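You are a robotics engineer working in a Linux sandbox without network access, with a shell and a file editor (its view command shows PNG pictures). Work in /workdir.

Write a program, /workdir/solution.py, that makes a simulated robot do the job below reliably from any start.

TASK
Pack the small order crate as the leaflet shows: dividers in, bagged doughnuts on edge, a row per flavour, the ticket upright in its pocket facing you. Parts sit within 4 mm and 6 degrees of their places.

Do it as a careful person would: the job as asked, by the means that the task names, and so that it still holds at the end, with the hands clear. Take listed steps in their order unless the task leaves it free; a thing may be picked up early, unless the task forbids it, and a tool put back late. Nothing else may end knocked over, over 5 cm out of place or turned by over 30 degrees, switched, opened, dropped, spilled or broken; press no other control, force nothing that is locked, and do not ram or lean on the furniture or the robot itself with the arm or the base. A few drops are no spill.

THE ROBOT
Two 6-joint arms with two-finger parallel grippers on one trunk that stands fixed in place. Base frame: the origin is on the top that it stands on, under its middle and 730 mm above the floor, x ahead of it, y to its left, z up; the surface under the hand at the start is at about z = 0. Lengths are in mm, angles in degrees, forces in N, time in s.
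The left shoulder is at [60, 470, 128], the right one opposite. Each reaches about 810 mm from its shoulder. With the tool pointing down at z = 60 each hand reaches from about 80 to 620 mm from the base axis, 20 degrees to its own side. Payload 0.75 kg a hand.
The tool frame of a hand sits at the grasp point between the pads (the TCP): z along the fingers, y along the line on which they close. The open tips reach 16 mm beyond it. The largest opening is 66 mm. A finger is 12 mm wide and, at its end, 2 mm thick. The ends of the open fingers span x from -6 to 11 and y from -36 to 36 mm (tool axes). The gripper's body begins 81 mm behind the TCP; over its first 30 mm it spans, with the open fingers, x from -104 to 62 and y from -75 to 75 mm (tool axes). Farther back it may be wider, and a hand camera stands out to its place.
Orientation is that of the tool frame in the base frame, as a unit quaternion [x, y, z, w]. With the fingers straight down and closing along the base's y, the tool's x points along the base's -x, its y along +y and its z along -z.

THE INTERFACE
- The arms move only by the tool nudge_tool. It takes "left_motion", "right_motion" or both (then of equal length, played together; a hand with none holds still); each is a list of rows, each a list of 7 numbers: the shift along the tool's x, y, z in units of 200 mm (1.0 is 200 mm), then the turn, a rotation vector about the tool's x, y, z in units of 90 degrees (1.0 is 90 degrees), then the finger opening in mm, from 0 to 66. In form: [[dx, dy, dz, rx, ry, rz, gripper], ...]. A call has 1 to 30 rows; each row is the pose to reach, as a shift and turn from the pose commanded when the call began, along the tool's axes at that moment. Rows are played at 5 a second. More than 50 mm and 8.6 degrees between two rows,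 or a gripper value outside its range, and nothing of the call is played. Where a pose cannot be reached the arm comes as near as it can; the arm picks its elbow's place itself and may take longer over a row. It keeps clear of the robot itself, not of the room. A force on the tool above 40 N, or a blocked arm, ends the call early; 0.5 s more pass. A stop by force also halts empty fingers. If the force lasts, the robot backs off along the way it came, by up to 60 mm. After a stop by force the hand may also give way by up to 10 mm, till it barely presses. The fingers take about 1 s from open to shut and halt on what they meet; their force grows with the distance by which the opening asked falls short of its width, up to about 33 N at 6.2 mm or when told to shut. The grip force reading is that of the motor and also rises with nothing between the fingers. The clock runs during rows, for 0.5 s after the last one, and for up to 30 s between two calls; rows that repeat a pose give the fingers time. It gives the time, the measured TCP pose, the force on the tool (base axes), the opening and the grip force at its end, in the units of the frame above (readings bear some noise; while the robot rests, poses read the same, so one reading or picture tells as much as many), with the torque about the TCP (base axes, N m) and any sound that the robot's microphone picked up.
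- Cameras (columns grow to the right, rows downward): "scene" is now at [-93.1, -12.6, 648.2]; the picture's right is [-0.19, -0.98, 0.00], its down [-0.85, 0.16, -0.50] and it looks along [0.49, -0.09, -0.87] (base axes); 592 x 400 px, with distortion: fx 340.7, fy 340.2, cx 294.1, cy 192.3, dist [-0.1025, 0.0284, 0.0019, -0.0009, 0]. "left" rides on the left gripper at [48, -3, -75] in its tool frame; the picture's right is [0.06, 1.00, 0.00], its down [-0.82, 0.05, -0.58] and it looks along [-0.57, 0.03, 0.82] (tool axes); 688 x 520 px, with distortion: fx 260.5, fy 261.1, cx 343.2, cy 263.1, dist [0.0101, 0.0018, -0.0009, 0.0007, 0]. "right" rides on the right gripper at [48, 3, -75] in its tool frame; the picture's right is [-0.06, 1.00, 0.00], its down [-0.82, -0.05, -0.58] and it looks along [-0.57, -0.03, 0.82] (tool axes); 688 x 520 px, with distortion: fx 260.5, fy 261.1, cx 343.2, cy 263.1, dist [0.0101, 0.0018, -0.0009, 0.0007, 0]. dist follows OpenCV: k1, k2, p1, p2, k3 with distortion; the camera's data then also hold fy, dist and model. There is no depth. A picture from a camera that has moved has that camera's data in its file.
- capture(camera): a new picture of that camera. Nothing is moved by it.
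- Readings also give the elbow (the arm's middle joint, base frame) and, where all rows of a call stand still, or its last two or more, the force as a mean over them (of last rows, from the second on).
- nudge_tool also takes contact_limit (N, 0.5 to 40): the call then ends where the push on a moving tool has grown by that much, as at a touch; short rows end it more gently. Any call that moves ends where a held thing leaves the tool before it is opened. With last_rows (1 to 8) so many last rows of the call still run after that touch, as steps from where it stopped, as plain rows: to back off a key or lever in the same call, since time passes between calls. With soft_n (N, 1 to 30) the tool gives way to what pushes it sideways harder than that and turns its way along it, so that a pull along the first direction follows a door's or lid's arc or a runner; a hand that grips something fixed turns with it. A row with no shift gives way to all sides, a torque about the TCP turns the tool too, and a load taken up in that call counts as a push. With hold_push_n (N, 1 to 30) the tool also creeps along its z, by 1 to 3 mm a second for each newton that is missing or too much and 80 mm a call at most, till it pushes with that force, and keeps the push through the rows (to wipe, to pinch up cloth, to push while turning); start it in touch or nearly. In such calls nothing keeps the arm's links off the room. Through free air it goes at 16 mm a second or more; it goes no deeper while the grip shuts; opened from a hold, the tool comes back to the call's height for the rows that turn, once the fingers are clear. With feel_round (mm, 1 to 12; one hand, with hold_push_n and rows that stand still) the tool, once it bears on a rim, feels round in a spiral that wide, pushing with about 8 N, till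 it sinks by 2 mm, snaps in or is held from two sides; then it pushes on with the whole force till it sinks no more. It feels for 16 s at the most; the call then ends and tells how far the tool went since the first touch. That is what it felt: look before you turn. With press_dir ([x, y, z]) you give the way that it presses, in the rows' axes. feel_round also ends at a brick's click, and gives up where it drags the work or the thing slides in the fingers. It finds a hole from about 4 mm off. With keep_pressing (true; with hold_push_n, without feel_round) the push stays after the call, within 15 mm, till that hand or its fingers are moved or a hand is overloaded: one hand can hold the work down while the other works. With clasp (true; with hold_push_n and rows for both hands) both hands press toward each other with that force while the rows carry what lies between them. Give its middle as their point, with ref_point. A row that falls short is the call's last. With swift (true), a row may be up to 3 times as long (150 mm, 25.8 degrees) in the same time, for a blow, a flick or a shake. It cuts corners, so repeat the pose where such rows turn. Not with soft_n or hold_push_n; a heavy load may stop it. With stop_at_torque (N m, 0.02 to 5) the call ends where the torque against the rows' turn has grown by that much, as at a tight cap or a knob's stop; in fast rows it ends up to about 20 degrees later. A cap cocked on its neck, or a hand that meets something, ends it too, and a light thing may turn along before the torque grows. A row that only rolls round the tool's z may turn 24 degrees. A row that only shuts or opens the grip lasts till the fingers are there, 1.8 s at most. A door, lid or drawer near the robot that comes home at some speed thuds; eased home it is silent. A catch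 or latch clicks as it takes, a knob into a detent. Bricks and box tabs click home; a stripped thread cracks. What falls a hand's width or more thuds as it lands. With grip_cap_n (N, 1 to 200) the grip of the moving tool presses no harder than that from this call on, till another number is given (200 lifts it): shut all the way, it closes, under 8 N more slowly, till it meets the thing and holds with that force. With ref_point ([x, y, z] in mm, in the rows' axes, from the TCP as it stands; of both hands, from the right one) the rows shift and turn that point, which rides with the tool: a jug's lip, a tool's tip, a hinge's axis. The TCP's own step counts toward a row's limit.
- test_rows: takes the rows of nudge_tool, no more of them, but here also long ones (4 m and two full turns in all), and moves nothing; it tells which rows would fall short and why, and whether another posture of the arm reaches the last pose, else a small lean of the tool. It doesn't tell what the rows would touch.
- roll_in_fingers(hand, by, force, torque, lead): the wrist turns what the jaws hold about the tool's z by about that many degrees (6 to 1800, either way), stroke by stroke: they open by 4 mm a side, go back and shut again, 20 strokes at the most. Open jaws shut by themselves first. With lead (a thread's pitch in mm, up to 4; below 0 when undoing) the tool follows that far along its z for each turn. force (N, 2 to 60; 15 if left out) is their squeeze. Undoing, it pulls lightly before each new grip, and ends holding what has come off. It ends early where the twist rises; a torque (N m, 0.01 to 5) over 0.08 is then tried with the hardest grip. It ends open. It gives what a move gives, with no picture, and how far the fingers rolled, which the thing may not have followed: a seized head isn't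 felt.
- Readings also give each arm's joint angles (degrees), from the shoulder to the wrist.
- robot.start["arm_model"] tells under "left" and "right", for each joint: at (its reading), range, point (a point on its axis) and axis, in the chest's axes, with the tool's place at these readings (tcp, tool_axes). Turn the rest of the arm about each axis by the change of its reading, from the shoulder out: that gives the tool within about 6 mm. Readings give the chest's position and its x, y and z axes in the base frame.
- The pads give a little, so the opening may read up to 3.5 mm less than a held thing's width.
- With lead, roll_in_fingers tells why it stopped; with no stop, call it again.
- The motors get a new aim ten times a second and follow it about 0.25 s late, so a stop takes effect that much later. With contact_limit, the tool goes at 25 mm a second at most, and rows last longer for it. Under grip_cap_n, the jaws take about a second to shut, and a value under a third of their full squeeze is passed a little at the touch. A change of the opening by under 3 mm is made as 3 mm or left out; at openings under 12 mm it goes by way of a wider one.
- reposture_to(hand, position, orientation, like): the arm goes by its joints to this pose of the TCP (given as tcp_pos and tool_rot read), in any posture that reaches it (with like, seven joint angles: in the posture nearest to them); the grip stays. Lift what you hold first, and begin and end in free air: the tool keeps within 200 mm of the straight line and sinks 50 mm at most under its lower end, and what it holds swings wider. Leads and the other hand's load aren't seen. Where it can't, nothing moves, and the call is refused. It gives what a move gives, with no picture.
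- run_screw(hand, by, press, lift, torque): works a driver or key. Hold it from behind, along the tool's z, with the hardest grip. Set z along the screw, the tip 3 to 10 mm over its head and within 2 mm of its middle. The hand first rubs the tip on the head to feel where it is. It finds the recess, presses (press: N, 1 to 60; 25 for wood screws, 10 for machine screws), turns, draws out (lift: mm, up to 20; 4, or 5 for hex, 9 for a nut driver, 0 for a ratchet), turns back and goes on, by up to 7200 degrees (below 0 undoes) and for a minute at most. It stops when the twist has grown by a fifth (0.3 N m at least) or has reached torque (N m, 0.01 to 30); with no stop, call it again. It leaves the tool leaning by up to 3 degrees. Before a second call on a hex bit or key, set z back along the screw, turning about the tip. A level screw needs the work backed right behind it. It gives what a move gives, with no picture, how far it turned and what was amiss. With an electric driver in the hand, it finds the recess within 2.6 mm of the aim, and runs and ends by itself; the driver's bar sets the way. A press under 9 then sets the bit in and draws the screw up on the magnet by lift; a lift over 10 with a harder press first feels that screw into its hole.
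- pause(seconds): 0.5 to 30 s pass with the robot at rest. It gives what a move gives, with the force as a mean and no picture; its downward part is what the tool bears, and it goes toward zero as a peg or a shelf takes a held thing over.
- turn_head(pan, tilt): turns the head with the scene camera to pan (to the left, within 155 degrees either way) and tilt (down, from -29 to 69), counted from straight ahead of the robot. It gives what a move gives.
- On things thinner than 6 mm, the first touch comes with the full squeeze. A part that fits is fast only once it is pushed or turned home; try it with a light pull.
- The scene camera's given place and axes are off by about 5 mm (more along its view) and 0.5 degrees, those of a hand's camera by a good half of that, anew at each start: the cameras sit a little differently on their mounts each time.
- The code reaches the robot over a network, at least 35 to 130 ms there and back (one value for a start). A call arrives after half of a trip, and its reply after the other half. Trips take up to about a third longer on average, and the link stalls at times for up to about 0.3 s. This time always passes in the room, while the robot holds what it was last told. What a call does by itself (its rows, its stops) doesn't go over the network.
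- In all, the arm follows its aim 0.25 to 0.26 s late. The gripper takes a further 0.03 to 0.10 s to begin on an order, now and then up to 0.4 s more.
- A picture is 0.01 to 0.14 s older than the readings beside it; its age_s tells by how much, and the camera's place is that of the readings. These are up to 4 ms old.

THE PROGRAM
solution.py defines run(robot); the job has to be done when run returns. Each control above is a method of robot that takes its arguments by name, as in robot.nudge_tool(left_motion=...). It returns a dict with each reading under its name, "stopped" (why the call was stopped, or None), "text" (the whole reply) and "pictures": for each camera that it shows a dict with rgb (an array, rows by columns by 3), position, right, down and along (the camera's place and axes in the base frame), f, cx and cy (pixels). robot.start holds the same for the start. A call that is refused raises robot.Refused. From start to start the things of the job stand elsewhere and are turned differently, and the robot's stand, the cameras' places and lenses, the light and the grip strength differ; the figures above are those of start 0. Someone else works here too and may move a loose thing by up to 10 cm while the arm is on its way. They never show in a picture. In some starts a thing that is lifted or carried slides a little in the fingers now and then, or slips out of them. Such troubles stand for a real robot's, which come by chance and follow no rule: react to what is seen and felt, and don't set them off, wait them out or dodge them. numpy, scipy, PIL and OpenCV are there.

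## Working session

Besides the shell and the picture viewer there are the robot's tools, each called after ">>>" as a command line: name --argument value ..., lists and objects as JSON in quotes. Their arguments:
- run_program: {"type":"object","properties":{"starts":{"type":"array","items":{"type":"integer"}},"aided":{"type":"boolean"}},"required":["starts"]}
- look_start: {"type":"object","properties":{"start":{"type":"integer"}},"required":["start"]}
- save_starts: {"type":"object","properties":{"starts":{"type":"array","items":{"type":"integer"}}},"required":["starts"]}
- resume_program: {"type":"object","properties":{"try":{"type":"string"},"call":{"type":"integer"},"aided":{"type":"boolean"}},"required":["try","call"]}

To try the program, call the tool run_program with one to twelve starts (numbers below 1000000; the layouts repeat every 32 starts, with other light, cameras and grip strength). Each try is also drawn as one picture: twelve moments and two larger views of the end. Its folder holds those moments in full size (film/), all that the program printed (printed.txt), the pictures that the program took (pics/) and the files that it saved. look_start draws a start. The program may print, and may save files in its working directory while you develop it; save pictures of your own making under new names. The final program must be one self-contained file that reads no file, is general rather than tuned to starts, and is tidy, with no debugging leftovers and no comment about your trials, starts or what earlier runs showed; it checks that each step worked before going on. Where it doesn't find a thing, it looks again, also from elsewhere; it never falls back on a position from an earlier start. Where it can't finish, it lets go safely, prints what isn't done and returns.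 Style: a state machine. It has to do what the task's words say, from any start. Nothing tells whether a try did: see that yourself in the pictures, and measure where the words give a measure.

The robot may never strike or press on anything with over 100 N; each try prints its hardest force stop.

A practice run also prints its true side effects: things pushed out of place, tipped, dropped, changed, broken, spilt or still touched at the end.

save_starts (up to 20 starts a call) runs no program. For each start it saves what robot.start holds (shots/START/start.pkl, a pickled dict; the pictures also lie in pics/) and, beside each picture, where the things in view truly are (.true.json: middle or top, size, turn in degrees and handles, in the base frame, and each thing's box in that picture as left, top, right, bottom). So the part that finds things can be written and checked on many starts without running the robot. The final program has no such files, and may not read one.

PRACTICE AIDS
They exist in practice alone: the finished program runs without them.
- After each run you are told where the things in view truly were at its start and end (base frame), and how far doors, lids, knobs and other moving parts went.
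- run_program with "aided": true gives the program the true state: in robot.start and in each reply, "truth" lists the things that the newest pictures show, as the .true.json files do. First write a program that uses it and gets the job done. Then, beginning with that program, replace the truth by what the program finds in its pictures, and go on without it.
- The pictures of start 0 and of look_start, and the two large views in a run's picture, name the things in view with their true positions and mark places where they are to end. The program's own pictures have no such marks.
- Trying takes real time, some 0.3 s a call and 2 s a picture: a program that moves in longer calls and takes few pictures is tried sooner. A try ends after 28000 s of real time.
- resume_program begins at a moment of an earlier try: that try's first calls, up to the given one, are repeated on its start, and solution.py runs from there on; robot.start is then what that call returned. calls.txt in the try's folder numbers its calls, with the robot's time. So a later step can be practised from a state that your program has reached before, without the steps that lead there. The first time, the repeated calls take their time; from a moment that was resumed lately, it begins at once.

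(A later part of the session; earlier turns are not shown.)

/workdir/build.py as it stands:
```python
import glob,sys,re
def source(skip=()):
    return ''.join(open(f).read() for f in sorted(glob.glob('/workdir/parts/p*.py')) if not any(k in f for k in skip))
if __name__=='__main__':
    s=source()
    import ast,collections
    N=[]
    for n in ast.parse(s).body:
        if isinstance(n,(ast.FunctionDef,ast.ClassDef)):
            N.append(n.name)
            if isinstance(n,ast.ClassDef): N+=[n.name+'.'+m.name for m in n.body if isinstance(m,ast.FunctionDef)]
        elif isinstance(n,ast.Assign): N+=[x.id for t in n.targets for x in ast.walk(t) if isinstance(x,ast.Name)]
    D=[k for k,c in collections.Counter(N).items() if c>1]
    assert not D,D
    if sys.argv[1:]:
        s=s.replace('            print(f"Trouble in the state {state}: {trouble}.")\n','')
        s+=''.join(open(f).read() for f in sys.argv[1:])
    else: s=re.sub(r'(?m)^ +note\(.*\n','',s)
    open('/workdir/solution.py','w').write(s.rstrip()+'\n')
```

>>> run_program --starts '[330,185,341,143]' --aided true

```text
start 330: the program ran to its end; ended at 380 s after 174 calls; force stops 0; side effects: none; picture: runs/060_start330/film.png
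truly, at the start (base frame, mm): small order crate middle [303.0, -48.0, 37.0], turned -178.0 degrees; sealed strawberry doughnut middle [115.0, -44.0, 36.0], turned 81.0 degrees; sealed strawberry doughnut middle [450.0, 238.0, 36.0], turned 4.0 degrees; sealed strawberry doughnut middle [419.0, -232.0, 36.0], turned -108.0 degrees; sealed chocolate doughnut middle [171.0, 347.0, 36.0], turned 121.0 degrees; sealed chocolate doughnut middle [70.0, 218.0, 36.0], turned -75.0 degrees; sealed chocolate doughnut middle [12.0, -291.0, 36.0], turned 57.0 degrees; sealed pineapple doughnut middle [408.0, 391.0, 36.0], turned 178.0 degrees; sealed pineapple doughnut middle [221.0, -225.0, 40.0], turned -90.0 degrees; sealed pineapple doughnut middle [383.0, -529.0, 36.0], turned 162.0 degrees; crate divider middle [275.0, -393.0, 46.0], turned -90.0 degrees; crate divider middle [274.0, -433.0, 46.0], turned -90.0 degrees; order ticket middle [248.0, 382.0, 39.0], turned -90.0 degrees; sealed blueberry doughnut middle [335.0, -309.0, 40.0], turned -90.0 degrees; divider holder middle [275.0, -413.0, 13.0], turned -90.0 degrees; sealed blueberry doughnut middle [278.0, 185.0, 40.0], turned -90.0 degrees
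truly, at the end (base frame, mm): small order crate middle [290.0, -21.0, 37.0], turned -91.0 degrees; sealed strawberry doughnut middle [115.0, -44.0, 36.0], turned 81.0 degrees; sealed strawberry doughnut middle [450.0, 238.0, 36.0], turned 4.0 degrees; sealed strawberry doughnut middle [419.0, -232.0, 36.0], turned -108.0 degrees; sealed chocolate doughnut middle [171.0, 347.0, 36.0], turned 121.0 degrees; sealed chocolate doughnut middle [70.0, 218.0, 36.0], turned -75.0 degrees; sealed chocolate doughnut middle [12.0, -291.0, 36.0], turned 57.0 degrees; sealed pineapple doughnut middle [408.0, 391.0, 36.0], turned 178.0 degrees; sealed pineapple doughnut middle [221.0, -225.0, 40.0], turned -90.0 degrees; sealed pineapple doughnut middle [383.0, -529.0, 36.0], turned 162.0 degrees; crate divider middle [288.0, 20.0, 42.0], turned 89.0 degrees; crate divider middle [287.0, -63.0, 42.0], turned -91.0 degrees; order ticket middle [385.0, -23.0, 79.0], turned -90.0 degrees; piston middle [398.0, 550.0, 62.0], turned -90.0 degrees; pump barrel middle [398.0, 630.0, 38.0], turned -90.0 degrees; return spring middle [328.0, 550.0, 15.0], turned -90.0 degrees
The crate is packed.
1.2/0 1.5/0 0.6/1
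cpu 57

start 185: the program ran to its end; ended at 615 s after 238 calls; force stops 0; side effects: none; picture: runs/060_start185/film.png
truly, at the start (base frame, mm): small order crate middle [316.0, -61.0, 37.0], turned -90.0 degrees; sealed strawberry doughnut middle [138.0, 279.0, 36.0], turned -26.0 degrees; sealed strawberry doughnut middle [271.0, 206.0, 40.0], turned 91.0 degrees; sealed strawberry doughnut middle [353.0, -278.0, 40.0], turned -93.0 degrees; sealed chocolate doughnut middle [137.0, 161.0, 36.0], turned -174.0 degrees; sealed chocolate doughnut middle [462.0, 142.0, 36.0], turned -108.0 degrees; sealed chocolate doughnut middle [114.0, -195.0, 36.0], turned 54.0 degrees; sealed pineapple doughnut middle [499.0, 258.0, 36.0], turned -94.0 degrees; sealed pineapple doughnut middle [296.0, -275.0, 40.0], turned -93.0 degrees; sealed pineapple doughnut middle [348.0, -362.0, 40.0], turned -93.0 degrees; crate divider middle [327.0, -468.0, 46.0], turned -70.0 degrees; crate divider middle [340.0, -505.0, 46.0], turned -70.0 degrees; order ticket middle [328.0, 352.0, 39.0], turned -87.0 degrees; sealed blueberry doughnut middle [328.0, 135.0, 40.0], turned -90.0 degrees; ribbed steel tray middle [328.0, 177.0, 8.0], turned -90.0 degrees; sealed blueberry doughnut middle [405.0, -365.0, 40.0], turned -93.0 degrees
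truly, at the end (base frame, mm): small order crate middle [316.0, -57.0, 37.0], turned -90.0 degrees; sealed strawberry doughnut middle [138.0, 279.0, 36.0], turned -26.0 degrees; sealed strawberry doughnut middle [271.0, 206.0, 40.0], turned 91.0 degrees; sealed strawberry doughnut middle [353.0, -278.0, 40.0], turned -93.0 degrees; sealed chocolate doughnut middle [137.0, 161.0, 36.0], turned -174.0 degrees; sealed chocolate doughnut middle [462.0, 142.0, 36.0], turned -108.0 degrees; sealed chocolate doughnut middle [114.0, -195.0, 36.0], turned 54.0 degrees; sealed pineapple doughnut middle [499.0, 258.0, 36.0], turned -94.0 degrees; sealed pineapple doughnut middle [296.0, -275.0, 40.0], turned -93.0 degrees; sealed pineapple doughnut middle [348.0, -362.0, 40.0], turned -93.0 degrees; crate divider middle [311.0, -98.0, 42.0], turned -90.0 degrees; crate divider middle [311.0, -16.0, 42.0], turned -90.0 degrees; order ticket middle [410.0, -58.0, 79.0], turned -91.0 degrees; piston middle [448.0, 500.0, 62.0], turned -90.0 degrees; sealed blueberry doughnut middle [405.0, -365.0, 40.0], turned -93.0 degrees; pump barrel middle [448.0, 580.0, 38.0], turned -90.0 degrees
[57] TROUBLE approach: the divider is not where it was
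[79] TROUBLE grasp: the divider does not sit in the fingers as it should
[93] TROUBLE approach: the divider is not where it was
The crate is packed.
1.7/0 1.7/0 1.8/1
cpu 157

start 341: the program ran to its end; ended at 508 s after 216 calls; force stops 0; side effects: none; picture: runs/060_start341/film.png
truly, at the start (base frame, mm): small order crate middle [280.0, -26.0, 37.0], turned -167.0 degrees; sealed strawberry doughnut middle [403.0, 230.0, 36.0], turned 101.0 degrees; sealed strawberry doughnut middle [41.0, 172.0, 36.0], turned 1.0 degrees; sealed strawberry doughnut middle [147.0, -324.0, 36.0], turned -153.0 degrees; sealed chocolate doughnut middle [221.0, 269.0, 40.0], turned -90.0 degrees; sealed chocolate doughnut middle [120.0, 322.0, 36.0], turned -156.0 degrees; sealed chocolate doughnut middle [74.0, -214.0, 36.0], turned -1.0 degrees; sealed pineapple doughnut middle [278.0, 269.0, 40.0], turned -90.0 degrees; sealed pineapple doughnut middle [272.0, -218.0, 40.0], turned -94.0 degrees; sealed pineapple doughnut middle [324.0, -305.0, 40.0], turned -94.0 degrees; crate divider middle [415.0, -430.0, 46.0], turned -125.0 degrees; crate divider middle [392.0, -463.0, 46.0], turned -125.0 degrees; order ticket middle [333.0, 382.0, 39.0], turned -74.0 degrees; sealed blueberry doughnut middle [278.0, 185.0, 40.0], turned -90.0 degrees; leaflet middle [558.0, -5.0, 133.0], turned -88.0 degrees; sealed blueberry doughnut middle [380.0, -309.0, 40.0], turned -94.0 degrees
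truly, at the end (base frame, mm): small order crate middle [228.0, -23.0, 37.0], turned -90.0 degrees; sealed strawberry doughnut middle [403.0, 230.0, 36.0], turned 101.0 degrees; sealed strawberry doughnut middle [41.0, 172.0, 36.0], turned 1.0 degrees; sealed strawberry doughnut middle [147.0, -324.0, 36.0], turned -153.0 degrees; sealed chocolate doughnut middle [221.0, 269.0, 40.0], turned -90.0 degrees; sealed chocolate doughnut middle [120.0, 322.0, 36.0], turned -156.0 degrees; sealed chocolate doughnut middle [74.0, -214.0, 36.0], turned -1.0 degrees; sealed pineapple doughnut middle [278.0, 269.0, 40.0], turned -90.0 degrees; sealed pineapple doughnut middle [272.0, -218.0, 40.0], turned -94.0 degrees; sealed pineapple doughnut middle [324.0, -305.0, 40.0], turned -94.0 degrees; crate divider middle [225.0, 18.0, 42.0], turned 90.0 degrees; crate divider middle [225.0, -65.0, 42.0], turned 90.0 degrees; order ticket middle [323.0, -24.0, 79.0], turned -90.0 degrees; piston middle [398.0, 550.0, 62.0], turned -90.0 degrees; divider holder middle [403.0, -446.0, 13.0], turned -125.0 degrees; piston holder middle [398.0, 550.0, 11.0], turned -90.0 degrees
[35] TROUBLE grasp: the fingers missed the crate
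The crate is packed.
1.0/0 1.0/0 1.1/0
cpu 92

start 143: the program ran to its end; ended at 359 s after 171 calls; force stops 0; side effects: none; picture: runs/060_start143/film.png
truly, at the start (base frame, mm): small order crate middle [332.0, -70.0, 37.0], turned -90.0 degrees; sealed strawberry doughnut middle [152.0, -96.0, 36.0], turned 151.0 degrees; sealed strawberry doughnut middle [420.0, 307.0, 36.0], turned 47.0 degrees; sealed strawberry doughnut middle [235.0, -266.0, 40.0], turned -95.0 degrees; sealed chocolate doughnut middle [157.0, 141.0, 36.0], turned 49.0 degrees; sealed chocolate doughnut middle [151.0, 347.0, 36.0], turned -92.0 degrees; sealed chocolate doughnut middle [400.0, -308.0, 36.0], turned -176.0 degrees; sealed pineapple doughnut middle [174.0, 248.0, 36.0], turned 94.0 degrees; sealed pineapple doughnut middle [168.0, -327.0, 40.0], turned 89.0 degrees; sealed pineapple doughnut middle [475.0, -97.0, 36.0], turned 90.0 degrees; crate divider middle [348.0, -447.0, 46.0], turned -99.0 degrees; crate divider middle [342.0, -487.0, 46.0], turned -99.0 degrees; order ticket middle [314.0, 365.0, 39.0], turned -80.0 degrees; sealed blueberry doughnut middle [328.0, 135.0, 40.0], turned -90.0 degrees; divider holder middle [345.0, -467.0, 13.0], turned -99.0 degrees; sealed blueberry doughnut middle [284.0, -355.0, 40.0], turned -95.0 degrees
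truly, at the end (base frame, mm): small order crate middle [334.0, -69.0, 37.0], turned -90.0 degrees; sealed strawberry doughnut middle [152.0, -96.0, 36.0], turned 151.0 degrees; sealed strawberry doughnut middle [420.0, 307.0, 36.0], turned 47.0 degrees; sealed strawberry doughnut middle [235.0, -266.0, 40.0], turned -95.0 degrees; sealed chocolate doughnut middle [157.0, 141.0, 36.0], turned 49.0 degrees; sealed chocolate doughnut middle [151.0, 347.0, 36.0], turned -92.0 degrees; sealed chocolate doughnut middle [400.0, -308.0, 36.0], turned -176.0 degrees; sealed pineapple doughnut middle [174.0, 248.0, 36.0], turned 94.0 degrees; sealed pineapple doughnut middle [168.0, -327.0, 40.0], turned 89.0 degrees; sealed pineapple doughnut middle [475.0, -97.0, 36.0], turned 90.0 degrees; crate divider middle [330.0, -28.0, 42.0], turned -90.0 degrees; crate divider middle [330.0, -110.0, 42.0], turned 90.0 degrees; order ticket middle [429.0, -69.0, 79.0], turned -90.0 degrees; piston middle [448.0, 500.0, 62.0], turned -90.0 degrees; pump barrel middle [448.0, 580.0, 38.0], turned -90.0 degrees; return spring middle [378.0, 500.0, 15.0], turned -90.0 degrees
The crate is packed.
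1.0/0 1.0/0 0.5/0
cpu 59
```

```bash
cd /workdir; rm -rf parts_v9; cp -r parts parts_v9; python build.py x_dev.py
```

```text
(no output)
```

>>> run_program --starts '[352,353,354,357,358,359,360,363,365,366,369,370]' --aided true

```text
start 352: the program ran to its end; ended at 904 s after 452 calls; force stops 0; side effects: none; picture: runs/061_start352/film.png
truly, at the start (base frame, mm): small order crate middle [377.0, -121.0, 37.0], turned -1.0 degrees; sealed strawberry doughnut middle [173.0, 273.0, 36.0], turned 36.0 degrees; sealed strawberry doughnut middle [187.0, -7.0, 36.0], turned -21.0 degrees; sealed strawberry doughnut middle [345.0, -287.0, 40.0], turned -89.0 degrees; sealed chocolate doughnut middle [464.0, 123.0, 36.0], turned -135.0 degrees; sealed chocolate doughnut middle [385.0, 135.0, 40.0], turned -90.0 degrees; sealed chocolate doughnut middle [310.0, -578.0, 36.0], turned 148.0 degrees; sealed pineapple doughnut middle [451.0, 339.0, 36.0], turned -1.0 degrees; sealed pineapple doughnut middle [166.0, -147.0, 36.0], turned -153.0 degrees; sealed pineapple doughnut middle [119.0, -338.0, 36.0], turned -62.0 degrees; crate divider middle [315.0, -459.0, 46.0], turned -100.0 degrees; crate divider middle [307.0, -498.0, 46.0], turned -100.0 degrees; order ticket middle [229.0, 370.0, 39.0], turned -112.0 degrees; piston middle [448.0, 500.0, 62.0], turned -90.0 degrees; return spring middle [378.0, 500.0, 15.0], turned -90.0 degrees; sealed blueberry doughnut middle [403.0, -370.0, 40.0], turned -89.0 degrees
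truly, at the end (base frame, mm): small order crate middle [358.0, -66.0, 37.0], turned -90.0 degrees; sealed strawberry doughnut middle [411.0, 17.0, 40.0], turned 90.0 degrees; sealed strawberry doughnut middle [356.0, 14.0, 40.0], turned -90.0 degrees; sealed strawberry doughnut middle [297.0, 18.0, 40.0], turned 90.0 degrees; sealed chocolate doughnut middle [297.0, -67.0, 40.0], turned -90.0 degrees; sealed chocolate doughnut middle [353.0, -67.0, 40.0], turned 90.0 degrees; sealed chocolate doughnut middle [410.0, -65.0, 40.0], turned -90.0 degrees; sealed pineapple doughnut middle [412.0, -148.0, 40.0], turned -90.0 degrees; sealed pineapple doughnut middle [355.0, -150.0, 40.0], turned 90.0 degrees; sealed pineapple doughnut middle [298.0, -149.0, 40.0], turned 90.0 degrees; crate divider middle [354.0, -25.0, 42.0], turned -90.0 degrees; crate divider middle [354.0, -108.0, 42.0], turned 90.0 degrees; order ticket middle [452.0, -66.0, 79.0], turned -90.0 degrees; piston middle [448.0, 500.0, 62.0], turned -90.0 degrees; sealed blueberry doughnut middle [403.0, -370.0, 40.0], turned -89.0 degrees; pump barrel middle [448.0, 580.0, 38.0], turned -90.0 degrees
The crate is packed.
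1.0/0 1.0/0 1.3/0 3.4/0 0.9/0 1.3/0 1.9/0 1.9/0 0.9/0 1.3/0 1.3/0 1.5/0
cpu 96

start 353: the program ran to its end; ended at 746 s after 305 calls; force stops 0; side effects: none; picture: runs/061_start353/film.png
truly, at the start (base frame, mm): small order crate middle [221.0, 17.0, 37.0], turned -179.0 degrees; sealed strawberry doughnut middle [62.0, 320.0, 36.0], turned -88.0 degrees; sealed strawberry doughnut middle [454.0, 363.0, 36.0], turned -175.0 degrees; sealed strawberry doughnut middle [298.0, -228.0, 40.0], turned -94.0 degrees; sealed chocolate doughnut middle [51.0, 187.0, 36.0], turned 42.0 degrees; sealed chocolate doughnut middle [422.0, 293.0, 36.0], turned -16.0 degrees; sealed chocolate doughnut middle [98.0, -141.0, 36.0], turned 147.0 degrees; sealed pineapple doughnut middle [278.0, 269.0, 40.0], turned -90.0 degrees; sealed pineapple doughnut middle [53.0, -293.0, 36.0], turned 79.0 degrees; sealed pineapple doughnut middle [418.0, -214.0, 36.0], turned 100.0 degrees; crate divider middle [313.0, -418.0, 46.0], turned -85.0 degrees; crate divider middle [316.0, -458.0, 46.0], turned -85.0 degrees; order ticket middle [255.0, 420.0, 39.0], turned -104.0 degrees; divider holder middle [315.0, -438.0, 13.0], turned -85.0 degrees; sealed blueberry doughnut middle [278.0, 185.0, 40.0], turned -90.0 degrees; sealed blueberry doughnut middle [349.0, -316.0, 40.0], turned -94.0 degrees
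truly, at the end (base frame, mm): small order crate middle [216.0, 46.0, 69.0], turned 179.0 degrees; sealed strawberry doughnut middle [62.0, 320.0, 36.0], turned -88.0 degrees; sealed strawberry doughnut middle [454.0, 363.0, 36.0], turned -175.0 degrees; sealed strawberry doughnut middle [298.0, -228.0, 40.0], turned -94.0 degrees; sealed chocolate doughnut middle [51.0, 187.0, 36.0], turned 42.0 degrees; sealed chocolate doughnut middle [422.0, 293.0, 36.0], turned -16.0 degrees; sealed chocolate doughnut middle [98.0, -141.0, 36.0], turned 147.0 degrees; sealed pineapple doughnut middle [278.0, 269.0, 40.0], turned -90.0 degrees; sealed pineapple doughnut middle [53.0, -293.0, 36.0], turned 79.0 degrees; sealed pineapple doughnut middle [418.0, -214.0, 36.0], turned 100.0 degrees; crate divider middle [313.0, -418.0, 46.0], turned -85.0 degrees; crate divider middle [316.0, -458.0, 46.0], turned -85.0 degrees; order ticket middle [255.0, 420.0, 39.0], turned -104.0 degrees; sealed blueberry doughnut middle [278.0, 185.0, 40.0], turned -90.0 degrees; ribbed steel tray middle [278.0, 227.0, 8.0], turned -90.0 degrees; divider holder middle [315.0, -438.0, 13.0], turned -85.0 degrees
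[39] TROUBLE grasp: the left arm was stopped (stopped: stopped in row 10 (left hand): the held thing left the too
[60] TROUBLE calibrate: the left camera does not make out the crate
[77] TROUBLE calibrate: the left camera does not make out the crate
[134] TROUBLE calibrate: the left camera does not make out the crate
[191] TROUBLE calibrate: the left camera does not make out the crate
[248] TROUBLE calibrate: the left camera does not make out the crate
[305] TROUBLE calibrate: the left camera does not make out the crate
^^^^^^^^^^^^^^^^
SystemError: dev limit

470.1/84 488.3/84 300.4/6 276.1/87 219.1/87 184.6/43 214.9/43 177.6/32 216.0/89 261.8/89 297.7/80 472.9/77
cpu 78

start 354: the program ran to its end; ended at 789 s after 387 calls; force stops 0; side effects: none; picture: runs/061_start354/film.png
truly, at the start (base frame, mm): small order crate middle [332.0, -70.0, 37.0], turned -90.0 degrees; sealed strawberry doughnut middle [271.0, 135.0, 40.0], turned -90.0 degrees; sealed strawberry doughnut middle [450.0, 333.0, 36.0], turned -73.0 degrees; sealed strawberry doughnut middle [158.0, -27.0, 36.0], turned 91.0 degrees; sealed chocolate doughnut middle [217.0, 349.0, 36.0], turned -54.0 degrees; sealed chocolate doughnut middle [143.0, 179.0, 36.0], turned -136.0 degrees; sealed chocolate doughnut middle [195.0, -385.0, 36.0], turned -150.0 degrees; sealed pineapple doughnut middle [563.0, 194.0, 36.0], turned 13.0 degrees; sealed pineapple doughnut middle [138.0, -264.0, 36.0], turned 44.0 degrees; sealed pineapple doughnut middle [466.0, -257.0, 36.0], turned -78.0 degrees; crate divider middle [302.0, -476.0, 46.0], turned -91.0 degrees; crate divider middle [301.0, -516.0, 46.0], turned -91.0 degrees; order ticket middle [302.0, 357.0, 39.0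], turned -79.0 degrees; sealed blueberry doughnut middle [328.0, 135.0, 40.0], turned -90.0 degrees; sealed blueberry doughnut middle [385.0, -359.0, 40.0], turned -90.0 degrees; ribbed steel tray middle [328.0, -317.0, 8.0], turned -90.0 degrees
truly, at the end (base frame, mm): small order crate middle [328.0, -70.0, 37.0], turned -91.0 degrees; sealed strawberry doughnut middle [326.0, 15.0, 40.0], turned 89.0 degrees; sealed strawberry doughnut middle [383.0, 12.0, 40.0], turned 89.0 degrees; sealed strawberry doughnut middle [270.0, 15.0, 40.0], turned 90.0 degrees; sealed chocolate doughnut middle [268.0, -71.0, 40.0], turned 89.0 degrees; sealed chocolate doughnut middle [325.0, -69.0, 40.0], turned 89.0 degrees; sealed chocolate doughnut middle [383.0, -69.0, 40.0], turned 89.0 degrees; sealed pineapple doughnut middle [267.0, -154.0, 40.0], turned -90.0 degrees; sealed pineapple doughnut middle [324.0, -152.0, 40.0], turned -91.0 degrees; sealed pineapple doughnut middle [380.0, -154.0, 40.0], turned 88.0 degrees; crate divider middle [326.0, -28.0, 42.0], turned -91.0 degrees; crate divider middle [324.0, -112.0, 42.0], turned 89.0 degrees; order ticket middle [423.0, -71.0, 79.0], turned -91.0 degrees; piston middle [448.0, 500.0, 62.0], turned -90.0 degrees; sealed blueberry doughnut middle [385.0, -359.0, 40.0], turned -90.0 degrees; pump barrel middle [448.0, 580.0, 38.0], turned -90.0 degrees
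The crate is packed.
1.1/0 0.9/0 1.6/1 2.1/0 0.7/0 2.2/0 1.3/0 2.6/0 2.4/1 1.5/0 0.7/1 0.8/0
cpu 88

start 357: the program ran to its end; ended at 1900 s after 857 calls; force stops 0; side effects: none; picture: runs/061_start357/film.png
truly, at the start (base frame, mm): small order crate middle [337.0, -84.0, 37.0], turned 84.0 degrees; sealed strawberry doughnut middle [390.0, 172.0, 40.0], turned 83.0 degrees; sealed strawberry doughnut middle [83.0, 161.0, 36.0], turned 62.0 degrees; sealed strawberry doughnut middle [85.0, -305.0, 36.0], turned -73.0 degrees; sealed chocolate doughnut middle [271.0, 219.0, 40.0], turned -90.0 degrees; sealed chocolate doughnut middle [480.0, 190.0, 36.0], turned 16.0 degrees; sealed chocolate doughnut middle [349.0, -362.0, 40.0], turned -91.0 degrees; sealed pineapple doughnut middle [293.0, 419.0, 36.0], turned 22.0 degrees; sealed pineapple doughnut middle [350.0, -278.0, 40.0], turned -91.0 degrees; sealed pineapple doughnut middle [121.0, -168.0, 36.0], turned -29.0 degrees; crate divider middle [322.0, -484.0, 46.0], turned -106.0 degrees; crate divider middle [311.0, -523.0, 46.0], turned -106.0 degrees; order ticket middle [398.0, 344.0, 39.0], turned -92.0 degrees; sealed blueberry doughnut middle [328.0, 135.0, 40.0], turned -90.0 degrees; sealed blueberry doughnut middle [463.0, -363.0, 40.0], turned -91.0 degrees; ribbed steel tray middle [328.0, 177.0, 8.0], turned -90.0 degrees
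truly, at the end (base frame, mm): small order crate middle [320.0, -64.0, 37.0], turned -94.0 degrees; sealed strawberry doughnut middle [323.0, 20.0, 40.0], turned -91.0 degrees; sealed strawberry doughnut middle [265.0, 24.0, 40.0], turned -94.0 degrees; sealed strawberry doughnut middle [380.0, 15.0, 40.0], turned 85.0 degrees; sealed chocolate doughnut middle [317.0, -63.0, 40.0], turned 86.0 degrees; sealed chocolate doughnut middle [259.0, -60.0, 40.0], turned -94.0 degrees; sealed chocolate doughnut middle [374.0, -68.0, 40.0], turned 85.0 degrees; sealed pineapple doughnut middle [366.0, -149.0, 40.0], turned -94.0 degrees; sealed pineapple doughnut middle [252.0, -141.0, 40.0], turned 86.0 degrees; sealed pineapple doughnut middle [309.0, -145.0, 40.0], turned 85.0 degrees; crate divider middle [319.0, -22.0, 42.0], turned -94.0 degrees; crate divider middle [313.0, -106.0, 42.0], turned 86.0 degrees; order ticket middle [414.0, -71.0, 79.0], turned -94.0 degrees; piston middle [448.0, 500.0, 62.0], turned -90.0 degrees; pump barrel middle [448.0, 580.0, 38.0], turned -90.0 degrees; return spring middle [378.0, 500.0, 15.0], turned -90.0 degrees
[307] TROUBLE grasp: the right arm was stopped (stopped: stopped in row 7 (right hand): the held thing left the to
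[461] TROUBLE grasp: the left arm was stopped (stopped: stopped in row 7 (left hand): the held thing left the tool
[490] TROUBLE grasp: the left arm was stopped (stopped: stopped in row 5 (left hand): the held thing left the tool
[495] TROUBLE recover: the left arm was stopped (stopped: stopped in row 6 (left hand): the held thing left the to
[624] TROUBLE grasp: the left arm was stopped (stopped: stopped in row 7 (left hand): the held thing left the tool
The crate is packed.
0.9/0 1.3/0 1.3/0 1.4/3 1.1/1 1.0/0 1.1/0 1.0/1 2.5/0 2.4/1 2.3/0 1.3/0
cpu 238

start 358: the program ran to its end; ended at 1479 s after 681 calls; force stops 0; side effects: none; picture: runs/061_start358/film.png
truly, at the start (base frame, mm): small order crate middle [349.0, -67.0, 37.0], turned -92.0 degrees; sealed strawberry doughnut middle [163.0, -80.0, 36.0], turned -99.0 degrees; sealed strawberry doughnut middle [493.0, 291.0, 36.0], turned -174.0 degrees; sealed strawberry doughnut middle [355.0, -275.0, 40.0], turned -92.0 degrees; sealed chocolate doughnut middle [164.0, 285.0, 36.0], turned -159.0 degrees; sealed chocolate doughnut middle [85.0, 94.0, 36.0], turned 105.0 degrees; sealed chocolate doughnut middle [187.0, -193.0, 36.0], turned 5.0 degrees; sealed pineapple doughnut middle [459.0, 186.0, 36.0], turned -175.0 degrees; sealed pineapple doughnut middle [82.0, -274.0, 36.0], turned -146.0 degrees; sealed pineapple doughnut middle [220.0, -559.0, 36.0], turned -18.0 degrees; crate divider middle [322.0, -447.0, 46.0], turned -88.0 degrees; crate divider middle [324.0, -487.0, 46.0], turned -88.0 degrees; order ticket middle [395.0, 352.0, 39.0], turned -115.0 degrees; piston middle [448.0, 500.0, 62.0], turned -90.0 degrees; return spring middle [378.0, 500.0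, 15.0], turned -90.0 degrees; plunger knob middle [316.0, 500.0, 15.0], turned -90.0 degrees
truly, at the end (base frame, mm): small order crate middle [347.0, -62.0, 37.0], turned -91.0 degrees; sealed strawberry doughnut middle [403.0, 20.0, 40.0], turned -90.0 degrees; sealed strawberry doughnut middle [346.0, 20.0, 40.0], turned 89.0 degrees; sealed strawberry doughnut middle [287.0, 22.0, 40.0], turned 89.0 degrees; sealed chocolate doughnut middle [288.0, -62.0, 40.0], turned -90.0 degrees; sealed chocolate doughnut middle [342.0, -61.0, 40.0], turned -91.0 degrees; sealed chocolate doughnut middle [400.0, -62.0, 40.0], turned -91.0 degrees; sealed pineapple doughnut middle [286.0, -143.0, 40.0], turned -90.0 degrees; sealed pineapple doughnut middle [342.0, -144.0, 40.0], turned 90.0 degrees; sealed pineapple doughnut middle [398.0, -145.0, 40.0], turned 89.0 degrees; crate divider middle [344.0, -21.0, 42.0], turned -91.0 degrees; crate divider middle [342.0, -103.0, 42.0], turned 89.0 degrees; order ticket middle [442.0, -63.0, 79.0], turned -91.0 degrees; piston middle [448.0, 500.0, 62.0], turned -90.0 degrees; sealed blueberry doughnut middle [409.0, -361.0, 40.0], turned -92.0 degrees; pump barrel middle [448.0, 580.0, 38.0], turned -90.0 degrees
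[119] TROUBLE grasp: the strawberry is not where it was
[234] TROUBLE align: the right arm was stopped (stopped: stopped in row 10 (right hand): the held thing left the t
[297] TROUBLE set_down: the left arm was stopped (stopped: stopped in row 14 (left hand): the held thing left the 
[464] TROUBLE grasp: the left arm was stopped (stopped: stopped in row 7 (left hand): the held thing left the tool
The crate is packed.
0.9/0 1.1/0 1.2/0 1.6/0 1.3/1 2.0/1 1.9/0 1.3/0 1.5/1 1.2/1 1.6/0 0.8/0
cpu 221

start 359: the program ran to its end; ended at 868 s after 422 calls; force stops 0; side effects: none; picture: runs/061_start359/film.png
truly, at the start (base frame, mm): small order crate middle [348.0, -79.0, 37.0], turned -87.0 degrees; sealed strawberry doughnut middle [151.0, 63.0, 36.0], turned -122.0 degrees; sealed strawberry doughnut middle [128.0, 243.0, 36.0], turned -99.0 degrees; sealed strawberry doughnut middle [288.0, -576.0, 36.0], turned -27.0 degrees; sealed chocolate doughnut middle [271.0, 219.0, 40.0], turned -90.0 degrees; sealed chocolate doughnut middle [386.0, 337.0, 36.0], turned 157.0 degrees; sealed chocolate doughnut middle [175.0, -90.0, 36.0], turned 143.0 degrees; sealed pineapple doughnut middle [518.0, 202.0, 36.0], turned 77.0 degrees; sealed pineapple doughnut middle [177.0, -193.0, 36.0], turned 33.0 degrees; sealed pineapple doughnut middle [240.0, -372.0, 36.0], turned -98.0 degrees; crate divider middle [306.0, -457.0, 46.0], turned -86.0 degrees; crate divider middle [309.0, -497.0, 46.0], turned -86.0 degrees; order ticket middle [280.0, 348.0, 39.0], turned -94.0 degrees; sealed blueberry doughnut middle [328.0, 135.0, 40.0], turned -90.0 degrees; sealed blueberry doughnut middle [416.0, -362.0, 40.0], turned -89.0 degrees; divider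 holder middle [308.0, -477.0, 13.0], turned -86.0 degrees
truly, at the end (base frame, mm): small order crate middle [349.0, -79.0, 37.0], turned -87.0 degrees; sealed strawberry doughnut middle [283.0, 3.0, 40.0], turned 93.0 degrees; sealed strawberry doughnut middle [340.0, 3.0, 40.0], turned 93.0 degrees; sealed strawberry doughnut middle [399.0, 5.0, 40.0], turned 93.0 degrees; sealed chocolate doughnut middle [345.0, -78.0, 40.0], turned -85.0 degrees; sealed chocolate doughnut middle [288.0, -83.0, 40.0], turned 93.0 degrees; sealed chocolate doughnut middle [403.0, -76.0, 40.0], turned -87.0 degrees; sealed pineapple doughnut middle [351.0, -161.0, 40.0], turned -87.0 degrees; sealed pineapple doughnut middle [407.0, -158.0, 40.0], turned -87.0 degrees; sealed pineapple doughnut middle [294.0, -165.0, 40.0], turned 92.0 degrees; crate divider middle [348.0, -120.0, 42.0], turned -87.0 degrees; crate divider middle [343.0, -37.0, 42.0], turned -87.0 degrees; order ticket middle [443.0, -73.0, 79.0], turned -87.0 degrees; piston middle [448.0, 500.0, 62.0], turned -90.0 degrees; sealed blueberry doughnut middle [416.0, -362.0, 40.0], turned -89.0 degrees; pump barrel middle [448.0, 580.0, 38.0], turned -90.0 degrees
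[117] TROUBLE grasp: the strawberry is not where it was
The crate is packed.
1.1/0 1.0/0 2.7/0 1.5/0 2.0/0 1.2/0 1.5/2 0.9/0 1.3/1 1.7/0 1.3/0 1.7/0
cpu 114

start 360: the program ran to its end; ended at 730 s after 380 calls; force stops 0; side effects: none; picture: runs/061_start360/film.png
truly, at the start (base frame, mm): small order crate middle [300.0, -71.0, 37.0], turned -85.0 degrees; sealed strawberry doughnut middle [453.0, -75.0, 36.0], turned 91.0 degrees; sealed strawberry doughnut middle [474.0, 364.0, 36.0], turned 104.0 degrees; sealed strawberry doughnut middle [78.0, -221.0, 36.0], turned 141.0 degrees; sealed chocolate doughnut middle [131.0, 74.0, 36.0], turned -54.0 degrees; sealed chocolate doughnut middle [275.0, 418.0, 36.0], turned 45.0 degrees; sealed chocolate doughnut middle [189.0, -374.0, 36.0], turned 149.0 degrees; sealed pineapple doughnut middle [486.0, 201.0, 36.0], turned -61.0 degrees; sealed pineapple doughnut middle [271.0, -275.0, 40.0], turned -90.0 degrees; sealed pineapple doughnut middle [328.0, -359.0, 40.0], turned -90.0 degrees; crate divider middle [372.0, -461.0, 46.0], turned -76.0 degrees; crate divider middle [382.0, -500.0, 46.0], turned -76.0 degrees; order ticket middle [262.0, 319.0, 39.0], turned -88.0 degrees; piston middle [448.0, 500.0, 62.0], turned -90.0 degrees; sealed blueberry doughnut middle [385.0, -359.0, 40.0], turned -90.0 degrees; return spring middle [378.0, 500.0, 15.0], turned -90.0 degrees
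truly, at the end (base frame, mm): small order crate middle [299.0, -66.0, 37.0], turned -84.0 degrees; sealed strawberry doughnut middle [345.0, 24.0, 40.0], turned 96.0 degrees; sealed strawberry doughnut middle [287.0, 17.0, 40.0], turned -84.0 degrees; sealed strawberry doughnut middle [230.0, 11.0, 40.0], turned -84.0 degrees; sealed chocolate doughnut middle [296.0, -67.0, 40.0], turned 96.0 degrees; sealed chocolate doughnut middle [239.0, -72.0, 40.0], turned -84.0 degrees; sealed chocolate doughnut middle [353.0, -60.0, 40.0], turned 96.0 degrees; sealed pineapple doughnut middle [247.0, -155.0, 40.0], turned -84.0 degrees; sealed pineapple doughnut middle [362.0, -142.0, 40.0], turned 95.0 degrees; sealed pineapple doughnut middle [305.0, -149.0, 40.0], turned 94.0 degrees; crate divider middle [300.0, -108.0, 42.0], turned -84.0 degrees; crate divider middle [291.0, -25.0, 42.0], turned -84.0 degrees; order ticket middle [394.0, -56.0, 79.0], turned -85.0 degrees; piston middle [448.0, 500.0, 62.0], turned -90.0 degrees; sealed blueberry doughnut middle [385.0, -359.0, 40.0], turned -90.0 degrees; pump barrel middle [448.0, 580.0, 38.0], turned -90.0 degrees
The crate is packed.
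0.7/0 0.8/0 1.1/0 1.1/0 2.5/0 0.8/0 1.1/0 1.1/0 0.9/0 1.1/2 1.6/1 0.0/1
cpu 83

start 363: the program ran to its end; ended at 1762 s after 774 calls; force stops 0; side effects: none; picture: runs/061_start363/film.png
truly, at the start (base frame, mm): small order crate middle [335.0, -58.0, 37.0], turned -89.0 degrees; sealed strawberry doughnut middle [116.0, 13.0, 36.0], turned -58.0 degrees; sealed strawberry doughnut middle [478.0, 146.0, 36.0], turned 107.0 degrees; sealed strawberry doughnut middle [171.0, -245.0, 36.0], turned 8.0 degrees; sealed chocolate doughnut middle [201.0, 331.0, 36.0], turned -88.0 degrees; sealed chocolate doughnut middle [138.0, 146.0, 36.0], turned 56.0 degrees; sealed chocolate doughnut middle [336.0, -350.0, 40.0], turned -87.0 degrees; sealed pineapple doughnut middle [558.0, 263.0, 36.0], turned 168.0 degrees; sealed pineapple doughnut middle [331.0, -266.0, 40.0], turned -87.0 degrees; sealed pineapple doughnut middle [131.0, -87.0, 36.0], turned 174.0 degrees; crate divider middle [330.0, -467.0, 46.0], turned -61.0 degrees; crate divider middle [350.0, -502.0, 46.0], turned -61.0 degrees; order ticket middle [343.0, 320.0, 39.0], turned -89.0 degrees; sealed blueberry doughnut middle [328.0, 135.0, 40.0], turned -90.0 degrees; ribbed steel tray middle [328.0, 177.0, 8.0], turned -90.0 degrees; sealed blueberry doughnut middle [450.0, -344.0, 40.0], turned -87.0 degrees
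truly, at the end (base frame, mm): small order crate middle [335.0, -54.0, 37.0], turned -88.0 degrees; sealed strawberry doughnut middle [386.0, 28.0, 40.0], turned 92.0 degrees; sealed strawberry doughnut middle [329.0, 29.0, 40.0], turned -88.0 degrees; sealed strawberry doughnut middle [271.0, 27.0, 40.0], turned -88.0 degrees; sealed chocolate doughnut middle [332.0, -53.0, 40.0], turned 92.0 degrees; sealed chocolate doughnut middle [275.0, -55.0, 40.0], turned -88.0 degrees; sealed chocolate doughnut middle [388.0, -53.0, 40.0], turned 92.0 degrees; sealed pineapple doughnut middle [277.0, -141.0, 40.0], turned 92.0 degrees; sealed pineapple doughnut middle [391.0, -136.0, 40.0], turned 92.0 degrees; sealed pineapple doughnut middle [335.0, -137.0, 40.0], turned 91.0 degrees; crate divider middle [333.0, -96.0, 42.0], turned -88.0 degrees; crate divider middle [331.0, -13.0, 42.0], turned -88.0 degrees; order ticket middle [429.0, -51.0, 79.0], turned -89.0 degrees; piston middle [448.0, 500.0, 62.0], turned -90.0 degrees; sealed blueberry doughnut middle [450.0, -344.0, 40.0], turned -87.0 degrees; pump barrel middle [448.0, 580.0, 38.0], turned -90.0 degrees
[118] TROUBLE grasp: the strawberry is not where it was
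[203] TROUBLE set_down: the right arm was stopped (stopped: stopped in row 22 (right hand): the held thing left th
[258] TROUBLE set_down: the right arm was stopped (stopped: stopped in row 25 (right hand): the held thing left th
[353] TROUBLE set_down: the right arm was stopped (stopped: stopped in row 8 (right hand): the held thing left the
The crate is packed.
1.2/0 0.8/0 1.0/0 0.8/0 2.9/0 1.4/0 1.4/0 1.2/0 2.1/0 0.9/1 1.2/0 1.5/1
cpu 274

start 365: the program ran to its end; ended at 813 s after 403 calls; force stops 0; side effects: none; picture: runs/061_start365/film.png
truly, at the start (base frame, mm): small order crate middle [367.0, -66.0, 37.0], turned -89.0 degrees; sealed strawberry doughnut middle [170.0, 59.0, 36.0], turned -117.0 degrees; sealed strawberry doughnut middle [139.0, 147.0, 36.0], turned -164.0 degrees; sealed strawberry doughnut middle [455.0, -565.0, 36.0], turned 89.0 degrees; sealed chocolate doughnut middle [135.0, -72.0, 36.0], turned 105.0 degrees; sealed chocolate doughnut middle [467.0, 111.0, 36.0], turned -20.0 degrees; sealed chocolate doughnut middle [88.0, -223.0, 36.0], turned 28.0 degrees; sealed pineapple doughnut middle [306.0, 345.0, 36.0], turned 138.0 degrees; sealed pineapple doughnut middle [324.0, -345.0, 40.0], turned -81.0 degrees; sealed pineapple doughnut middle [466.0, -391.0, 36.0], turned 75.0 degrees; crate divider middle [271.0, -458.0, 46.0], turned -85.0 degrees; crate divider middle [274.0, -498.0, 46.0], turned -85.0 degrees; order ticket middle [408.0, 375.0, 39.0], turned -81.0 degrees; piston middle [448.0, 500.0, 62.0], turned -90.0 degrees; return spring middle [378.0, 500.0, 15.0], turned -90.0 degrees; plunger knob middle [316.0, 500.0, 15.0], turned -90.0 degrees
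truly, at the end (base frame, mm): small order crate middle [366.0, -65.0, 37.0], turned -88.0 degrees; sealed strawberry doughnut middle [361.0, 19.0, 40.0], turned -88.0 degrees; sealed strawberry doughnut middle [418.0, 19.0, 40.0], turned -88.0 degrees; sealed strawberry doughnut middle [303.0, 18.0, 40.0], turned -88.0 degrees; sealed chocolate doughnut middle [364.0, -64.0, 40.0], turned -88.0 degrees; sealed chocolate doughnut middle [305.0, -67.0, 40.0], turned -88.0 degrees; sealed chocolate doughnut middle [420.0, -62.0, 40.0], turned -89.0 degrees; sealed pineapple doughnut middle [366.0, -147.0, 40.0], turned -88.0 degrees; sealed pineapple doughnut middle [308.0, -149.0, 40.0], turned 91.0 degrees; sealed pineapple doughnut middle [424.0, -145.0, 40.0], turned -89.0 degrees; crate divider middle [363.0, -106.0, 42.0], turned -88.0 degrees; crate divider middle [362.0, -23.0, 42.0], turned -88.0 degrees; order ticket middle [460.0, -61.0, 79.0], turned -89.0 degrees; piston middle [448.0, 500.0, 62.0], turned -90.0 degrees; pump barrel middle [448.0, 580.0, 38.0], turned -90.0 degrees; sealed blueberry doughnut middle [385.0, -359.0, 40.0], turned -90.0 degrees
The crate is packed.
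1.3/0 1.3/0 2.3/0 2.0/0 1.8/0 0.9/0 2.0/0 1.4/1 1.3/1 1.4/0 2.1/1 1.6/1
cpu 86

start 366: the program ran to its end; ended at 992 s after 496 calls; force stops 0; side effects: none; picture: runs/061_start366/film.png
truly, at the start (base frame, mm): small order crate middle [301.0, -6.0, 37.0], turned 11.0 degrees; sealed strawberry doughnut middle [80.0, 176.0, 36.0], turned 45.0 degrees; sealed strawberry doughnut middle [389.0, 273.0, 40.0], turned 91.0 degrees; sealed strawberry doughnut middle [368.0, -216.0, 40.0], turned -108.0 degrees; sealed chocolate doughnut middle [500.0, 365.0, 36.0], turned -165.0 degrees; sealed chocolate doughnut middle [467.0, 173.0, 36.0], turned -20.0 degrees; sealed chocolate doughnut middle [153.0, -350.0, 36.0], turned 95.0 degrees; sealed pineapple doughnut middle [516.0, 263.0, 36.0], turned 47.0 degrees; sealed pineapple doughnut middle [90.0, -194.0, 36.0], turned 166.0 degrees; sealed pineapple doughnut middle [219.0, -514.0, 36.0], turned -76.0 degrees; crate divider middle [328.0, -402.0, 46.0], turned -90.0 degrees; crate divider middle [328.0, -442.0, 46.0], turned -90.0 degrees; order ticket middle [283.0, 384.0, 39.0], turned -89.0 degrees; divider holder middle [328.0, -422.0, 13.0], turned -90.0 degrees; sealed blueberry doughnut middle [397.0, -313.0, 40.0], turned -108.0 degrees; sealed blueberry doughnut middle [328.0, 185.0, 40.0], turned -90.0 degrees
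truly, at the end (base frame, mm): small order crate middle [252.0, -3.0, 37.0], turned -91.0 degrees; sealed strawberry doughnut middle [306.0, 80.0, 40.0], turned -91.0 degrees; sealed strawberry doughnut middle [249.0, 81.0, 40.0], turned -91.0 degrees; sealed strawberry doughnut middle [193.0, 81.0, 40.0], turned -90.0 degrees; sealed chocolate doughnut middle [305.0, -4.0, 40.0], turned 89.0 degrees; sealed chocolate doughnut middle [248.0, -2.0, 40.0], turned -91.0 degrees; sealed chocolate doughnut middle [192.0, -2.0, 40.0], turned -91.0 degrees; sealed pineapple doughnut middle [190.0, -85.0, 40.0], turned -92.0 degrees; sealed pineapple doughnut middle [248.0, -85.0, 40.0], turned -91.0 degrees; sealed pineapple doughnut middle [303.0, -85.0, 40.0], turned 88.0 degrees; crate divider middle [248.0, -44.0, 42.0], turned 89.0 degrees; crate divider middle [249.0, 39.0, 42.0], turned -91.0 degrees; order ticket middle [347.0, -4.0, 79.0], turned -91.0 degrees; piston middle [448.0, 550.0, 62.0], turned -90.0 degrees; return spring middle [378.0, 550.0, 15.0], turned -90.0 degrees; plunger knob middle [316.0, 550.0, 15.0], turned -90.0 degrees
[340] TROUBLE insert: the left arm was stopped (stopped: stopped in row 4 (left hand): the held thing left the too
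The crate is packed.
0.9/0 0.9/0 0.7/1 1.5/0 1.5/0 0.9/0 1.3/0 0.9/0 0.7/1 1.5/0 2.3/1 0.8/0
cpu 126

start 369: the program ran to its end; ended at 1058 s after 500 calls; force stops 0; side effects: none; picture: runs/061_start369/film.png
truly, at the start (base frame, mm): small order crate middle [209.0, -47.0, 37.0], turned 176.0 degrees; sealed strawberry doughnut middle [216.0, 145.0, 40.0], turned -92.0 degrees; sealed strawberry doughnut middle [402.0, 416.0, 36.0], turned -53.0 degrees; sealed strawberry doughnut middle [402.0, 42.0, 36.0], turned -176.0 degrees; sealed chocolate doughnut middle [49.0, 328.0, 36.0], turned -31.0 degrees; sealed chocolate doughnut middle [356.0, 335.0, 36.0], turned 3.0 degrees; sealed chocolate doughnut middle [396.0, -115.0, 36.0], turned -147.0 degrees; sealed pineapple doughnut middle [97.0, 230.0, 36.0], turned 135.0 degrees; sealed pineapple doughnut middle [75.0, -200.0, 36.0], turned -170.0 degrees; sealed pineapple doughnut middle [80.0, -327.0, 36.0], turned -146.0 degrees; crate divider middle [309.0, -416.0, 46.0], turned -65.0 degrees; crate divider middle [326.0, -452.0, 46.0], turned -65.0 degrees; order ticket middle [251.0, 363.0, 39.0], turned -88.0 degrees; sealed blueberry doughnut middle [273.0, 142.0, 40.0], turned -92.0 degrees; divider holder middle [317.0, -434.0, 13.0], turned -65.0 degrees; ribbed steel tray middle [275.0, 184.0, 8.0], turned -92.0 degrees
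truly, at the end (base frame, mm): small order crate middle [242.0, -39.0, 37.0], turned -90.0 degrees; sealed strawberry doughnut middle [182.0, 44.0, 40.0], turned 90.0 degrees; sealed strawberry doughnut middle [296.0, 45.0, 40.0], turned 90.0 degrees; sealed strawberry doughnut middle [237.0, 43.0, 40.0], turned 90.0 degrees; sealed chocolate doughnut middle [239.0, -38.0, 40.0], turned 90.0 degrees; sealed chocolate doughnut middle [182.0, -38.0, 40.0], turned -90.0 degrees; sealed chocolate doughnut middle [297.0, -38.0, 40.0], turned 90.0 degrees; sealed pineapple doughnut middle [181.0, -120.0, 40.0], turned -90.0 degrees; sealed pineapple doughnut middle [295.0, -122.0, 40.0], turned 90.0 degrees; sealed pineapple doughnut middle [238.0, -122.0, 40.0], turned 90.0 degrees; crate divider middle [238.0, -81.0, 42.0], turned -90.0 degrees; crate divider middle [238.0, 2.0, 42.0], turned -90.0 degrees; order ticket middle [336.0, -39.0, 79.0], turned -90.0 degrees; piston middle [398.0, 550.0, 62.0], turned -90.0 degrees; divider holder middle [318.0, -436.0, 13.0], turned -65.0 degrees; pump barrel middle [398.0, 630.0, 38.0], turned -90.0 degrees
[31] TROUBLE grasp: the crate is not where it was
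[282] TROUBLE grasp: the left arm was stopped (left hand out of reach, approached as far as the arm can: row 4 (ro
The crate is packed.
1.0/0 1.0/0 0.9/0 1.9/0 1.3/0 1.3/0 1.3/0 1.9/0 2.2/0 0.9/0 0.9/0 1.5/0
cpu 151

start 370: the program ran to its end; ended at 799 s after 418 calls; force stops 0; side effects: none; picture: runs/061_start370/film.png
truly, at the start (base frame, mm): small order crate middle [239.0, -183.0, 37.0], turned 170.0 degrees; sealed strawberry doughnut middle [187.0, 107.0, 36.0], turned -80.0 degrees; sealed strawberry doughnut middle [456.0, -154.0, 36.0], turned 80.0 degrees; sealed strawberry doughnut middle [381.0, -661.0, 36.0], turned -16.0 degrees; sealed chocolate doughnut middle [429.0, 204.0, 36.0], turned 12.0 degrees; sealed chocolate doughnut middle [113.0, -17.0, 36.0], turned 167.0 degrees; sealed chocolate doughnut middle [472.0, -316.0, 36.0], turned 116.0 degrees; sealed pineapple doughnut middle [466.0, 23.0, 36.0], turned -178.0 degrees; sealed pineapple doughnut middle [148.0, -346.0, 36.0], turned -78.0 degrees; sealed pineapple doughnut middle [328.0, -459.0, 40.0], turned -90.0 degrees; crate divider middle [261.0, -544.0, 46.0], turned -95.0 degrees; crate divider middle [257.0, -584.0, 46.0], turned -95.0 degrees; order ticket middle [193.0, 220.0, 39.0], turned -85.0 degrees; sealed blueberry doughnut middle [385.0, -459.0, 40.0], turned -90.0 degrees; pump barrel middle [448.0, 480.0, 38.0], turned -90.0 degrees; piston middle [448.0, 400.0, 62.0], turned -90.0 degrees
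truly, at the end (base frame, mm): small order crate middle [287.0, -194.0, 37.0], turned -91.0 degrees; sealed strawberry doughnut middle [285.0, -112.0, 40.0], turned -91.0 degrees; sealed strawberry doughnut middle [228.0, -110.0, 40.0], turned 90.0 degrees; sealed strawberry doughnut middle [341.0, -113.0, 40.0], turned 89.0 degrees; sealed chocolate doughnut middle [284.0, -193.0, 40.0], turned -91.0 degrees; sealed chocolate doughnut middle [227.0, -192.0, 40.0], turned 89.0 degrees; sealed chocolate doughnut middle [341.0, -194.0, 40.0], turned -91.0 degrees; sealed pineapple doughnut middle [340.0, -276.0, 40.0], turned 90.0 degrees; sealed pineapple doughnut middle [227.0, -276.0, 40.0], turned 89.0 degrees; sealed pineapple doughnut middle [282.0, -277.0, 40.0], turned 90.0 degrees; crate divider middle [285.0, -152.0, 42.0], turned 89.0 degrees; crate divider middle [284.0, -235.0, 42.0], turned 89.0 degrees; order ticket middle [382.0, -195.0, 79.0], turned -91.0 degrees; sealed blueberry doughnut middle [385.0, -459.0, 40.0], turned -90.0 degrees; piston middle [448.0, 400.0, 62.0], turned -90.0 degrees; return spring middle [378.0, 400.0, 15.0], turned -90.0 degrees
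The crate is packed.
1.1/0 1.5/0 0.7/1 1.3/0 1.6/0 1.3/0 1.3/0 1.3/0 2.1/0 0.7/1 2.3/1 0.8/0
cpu 88
```

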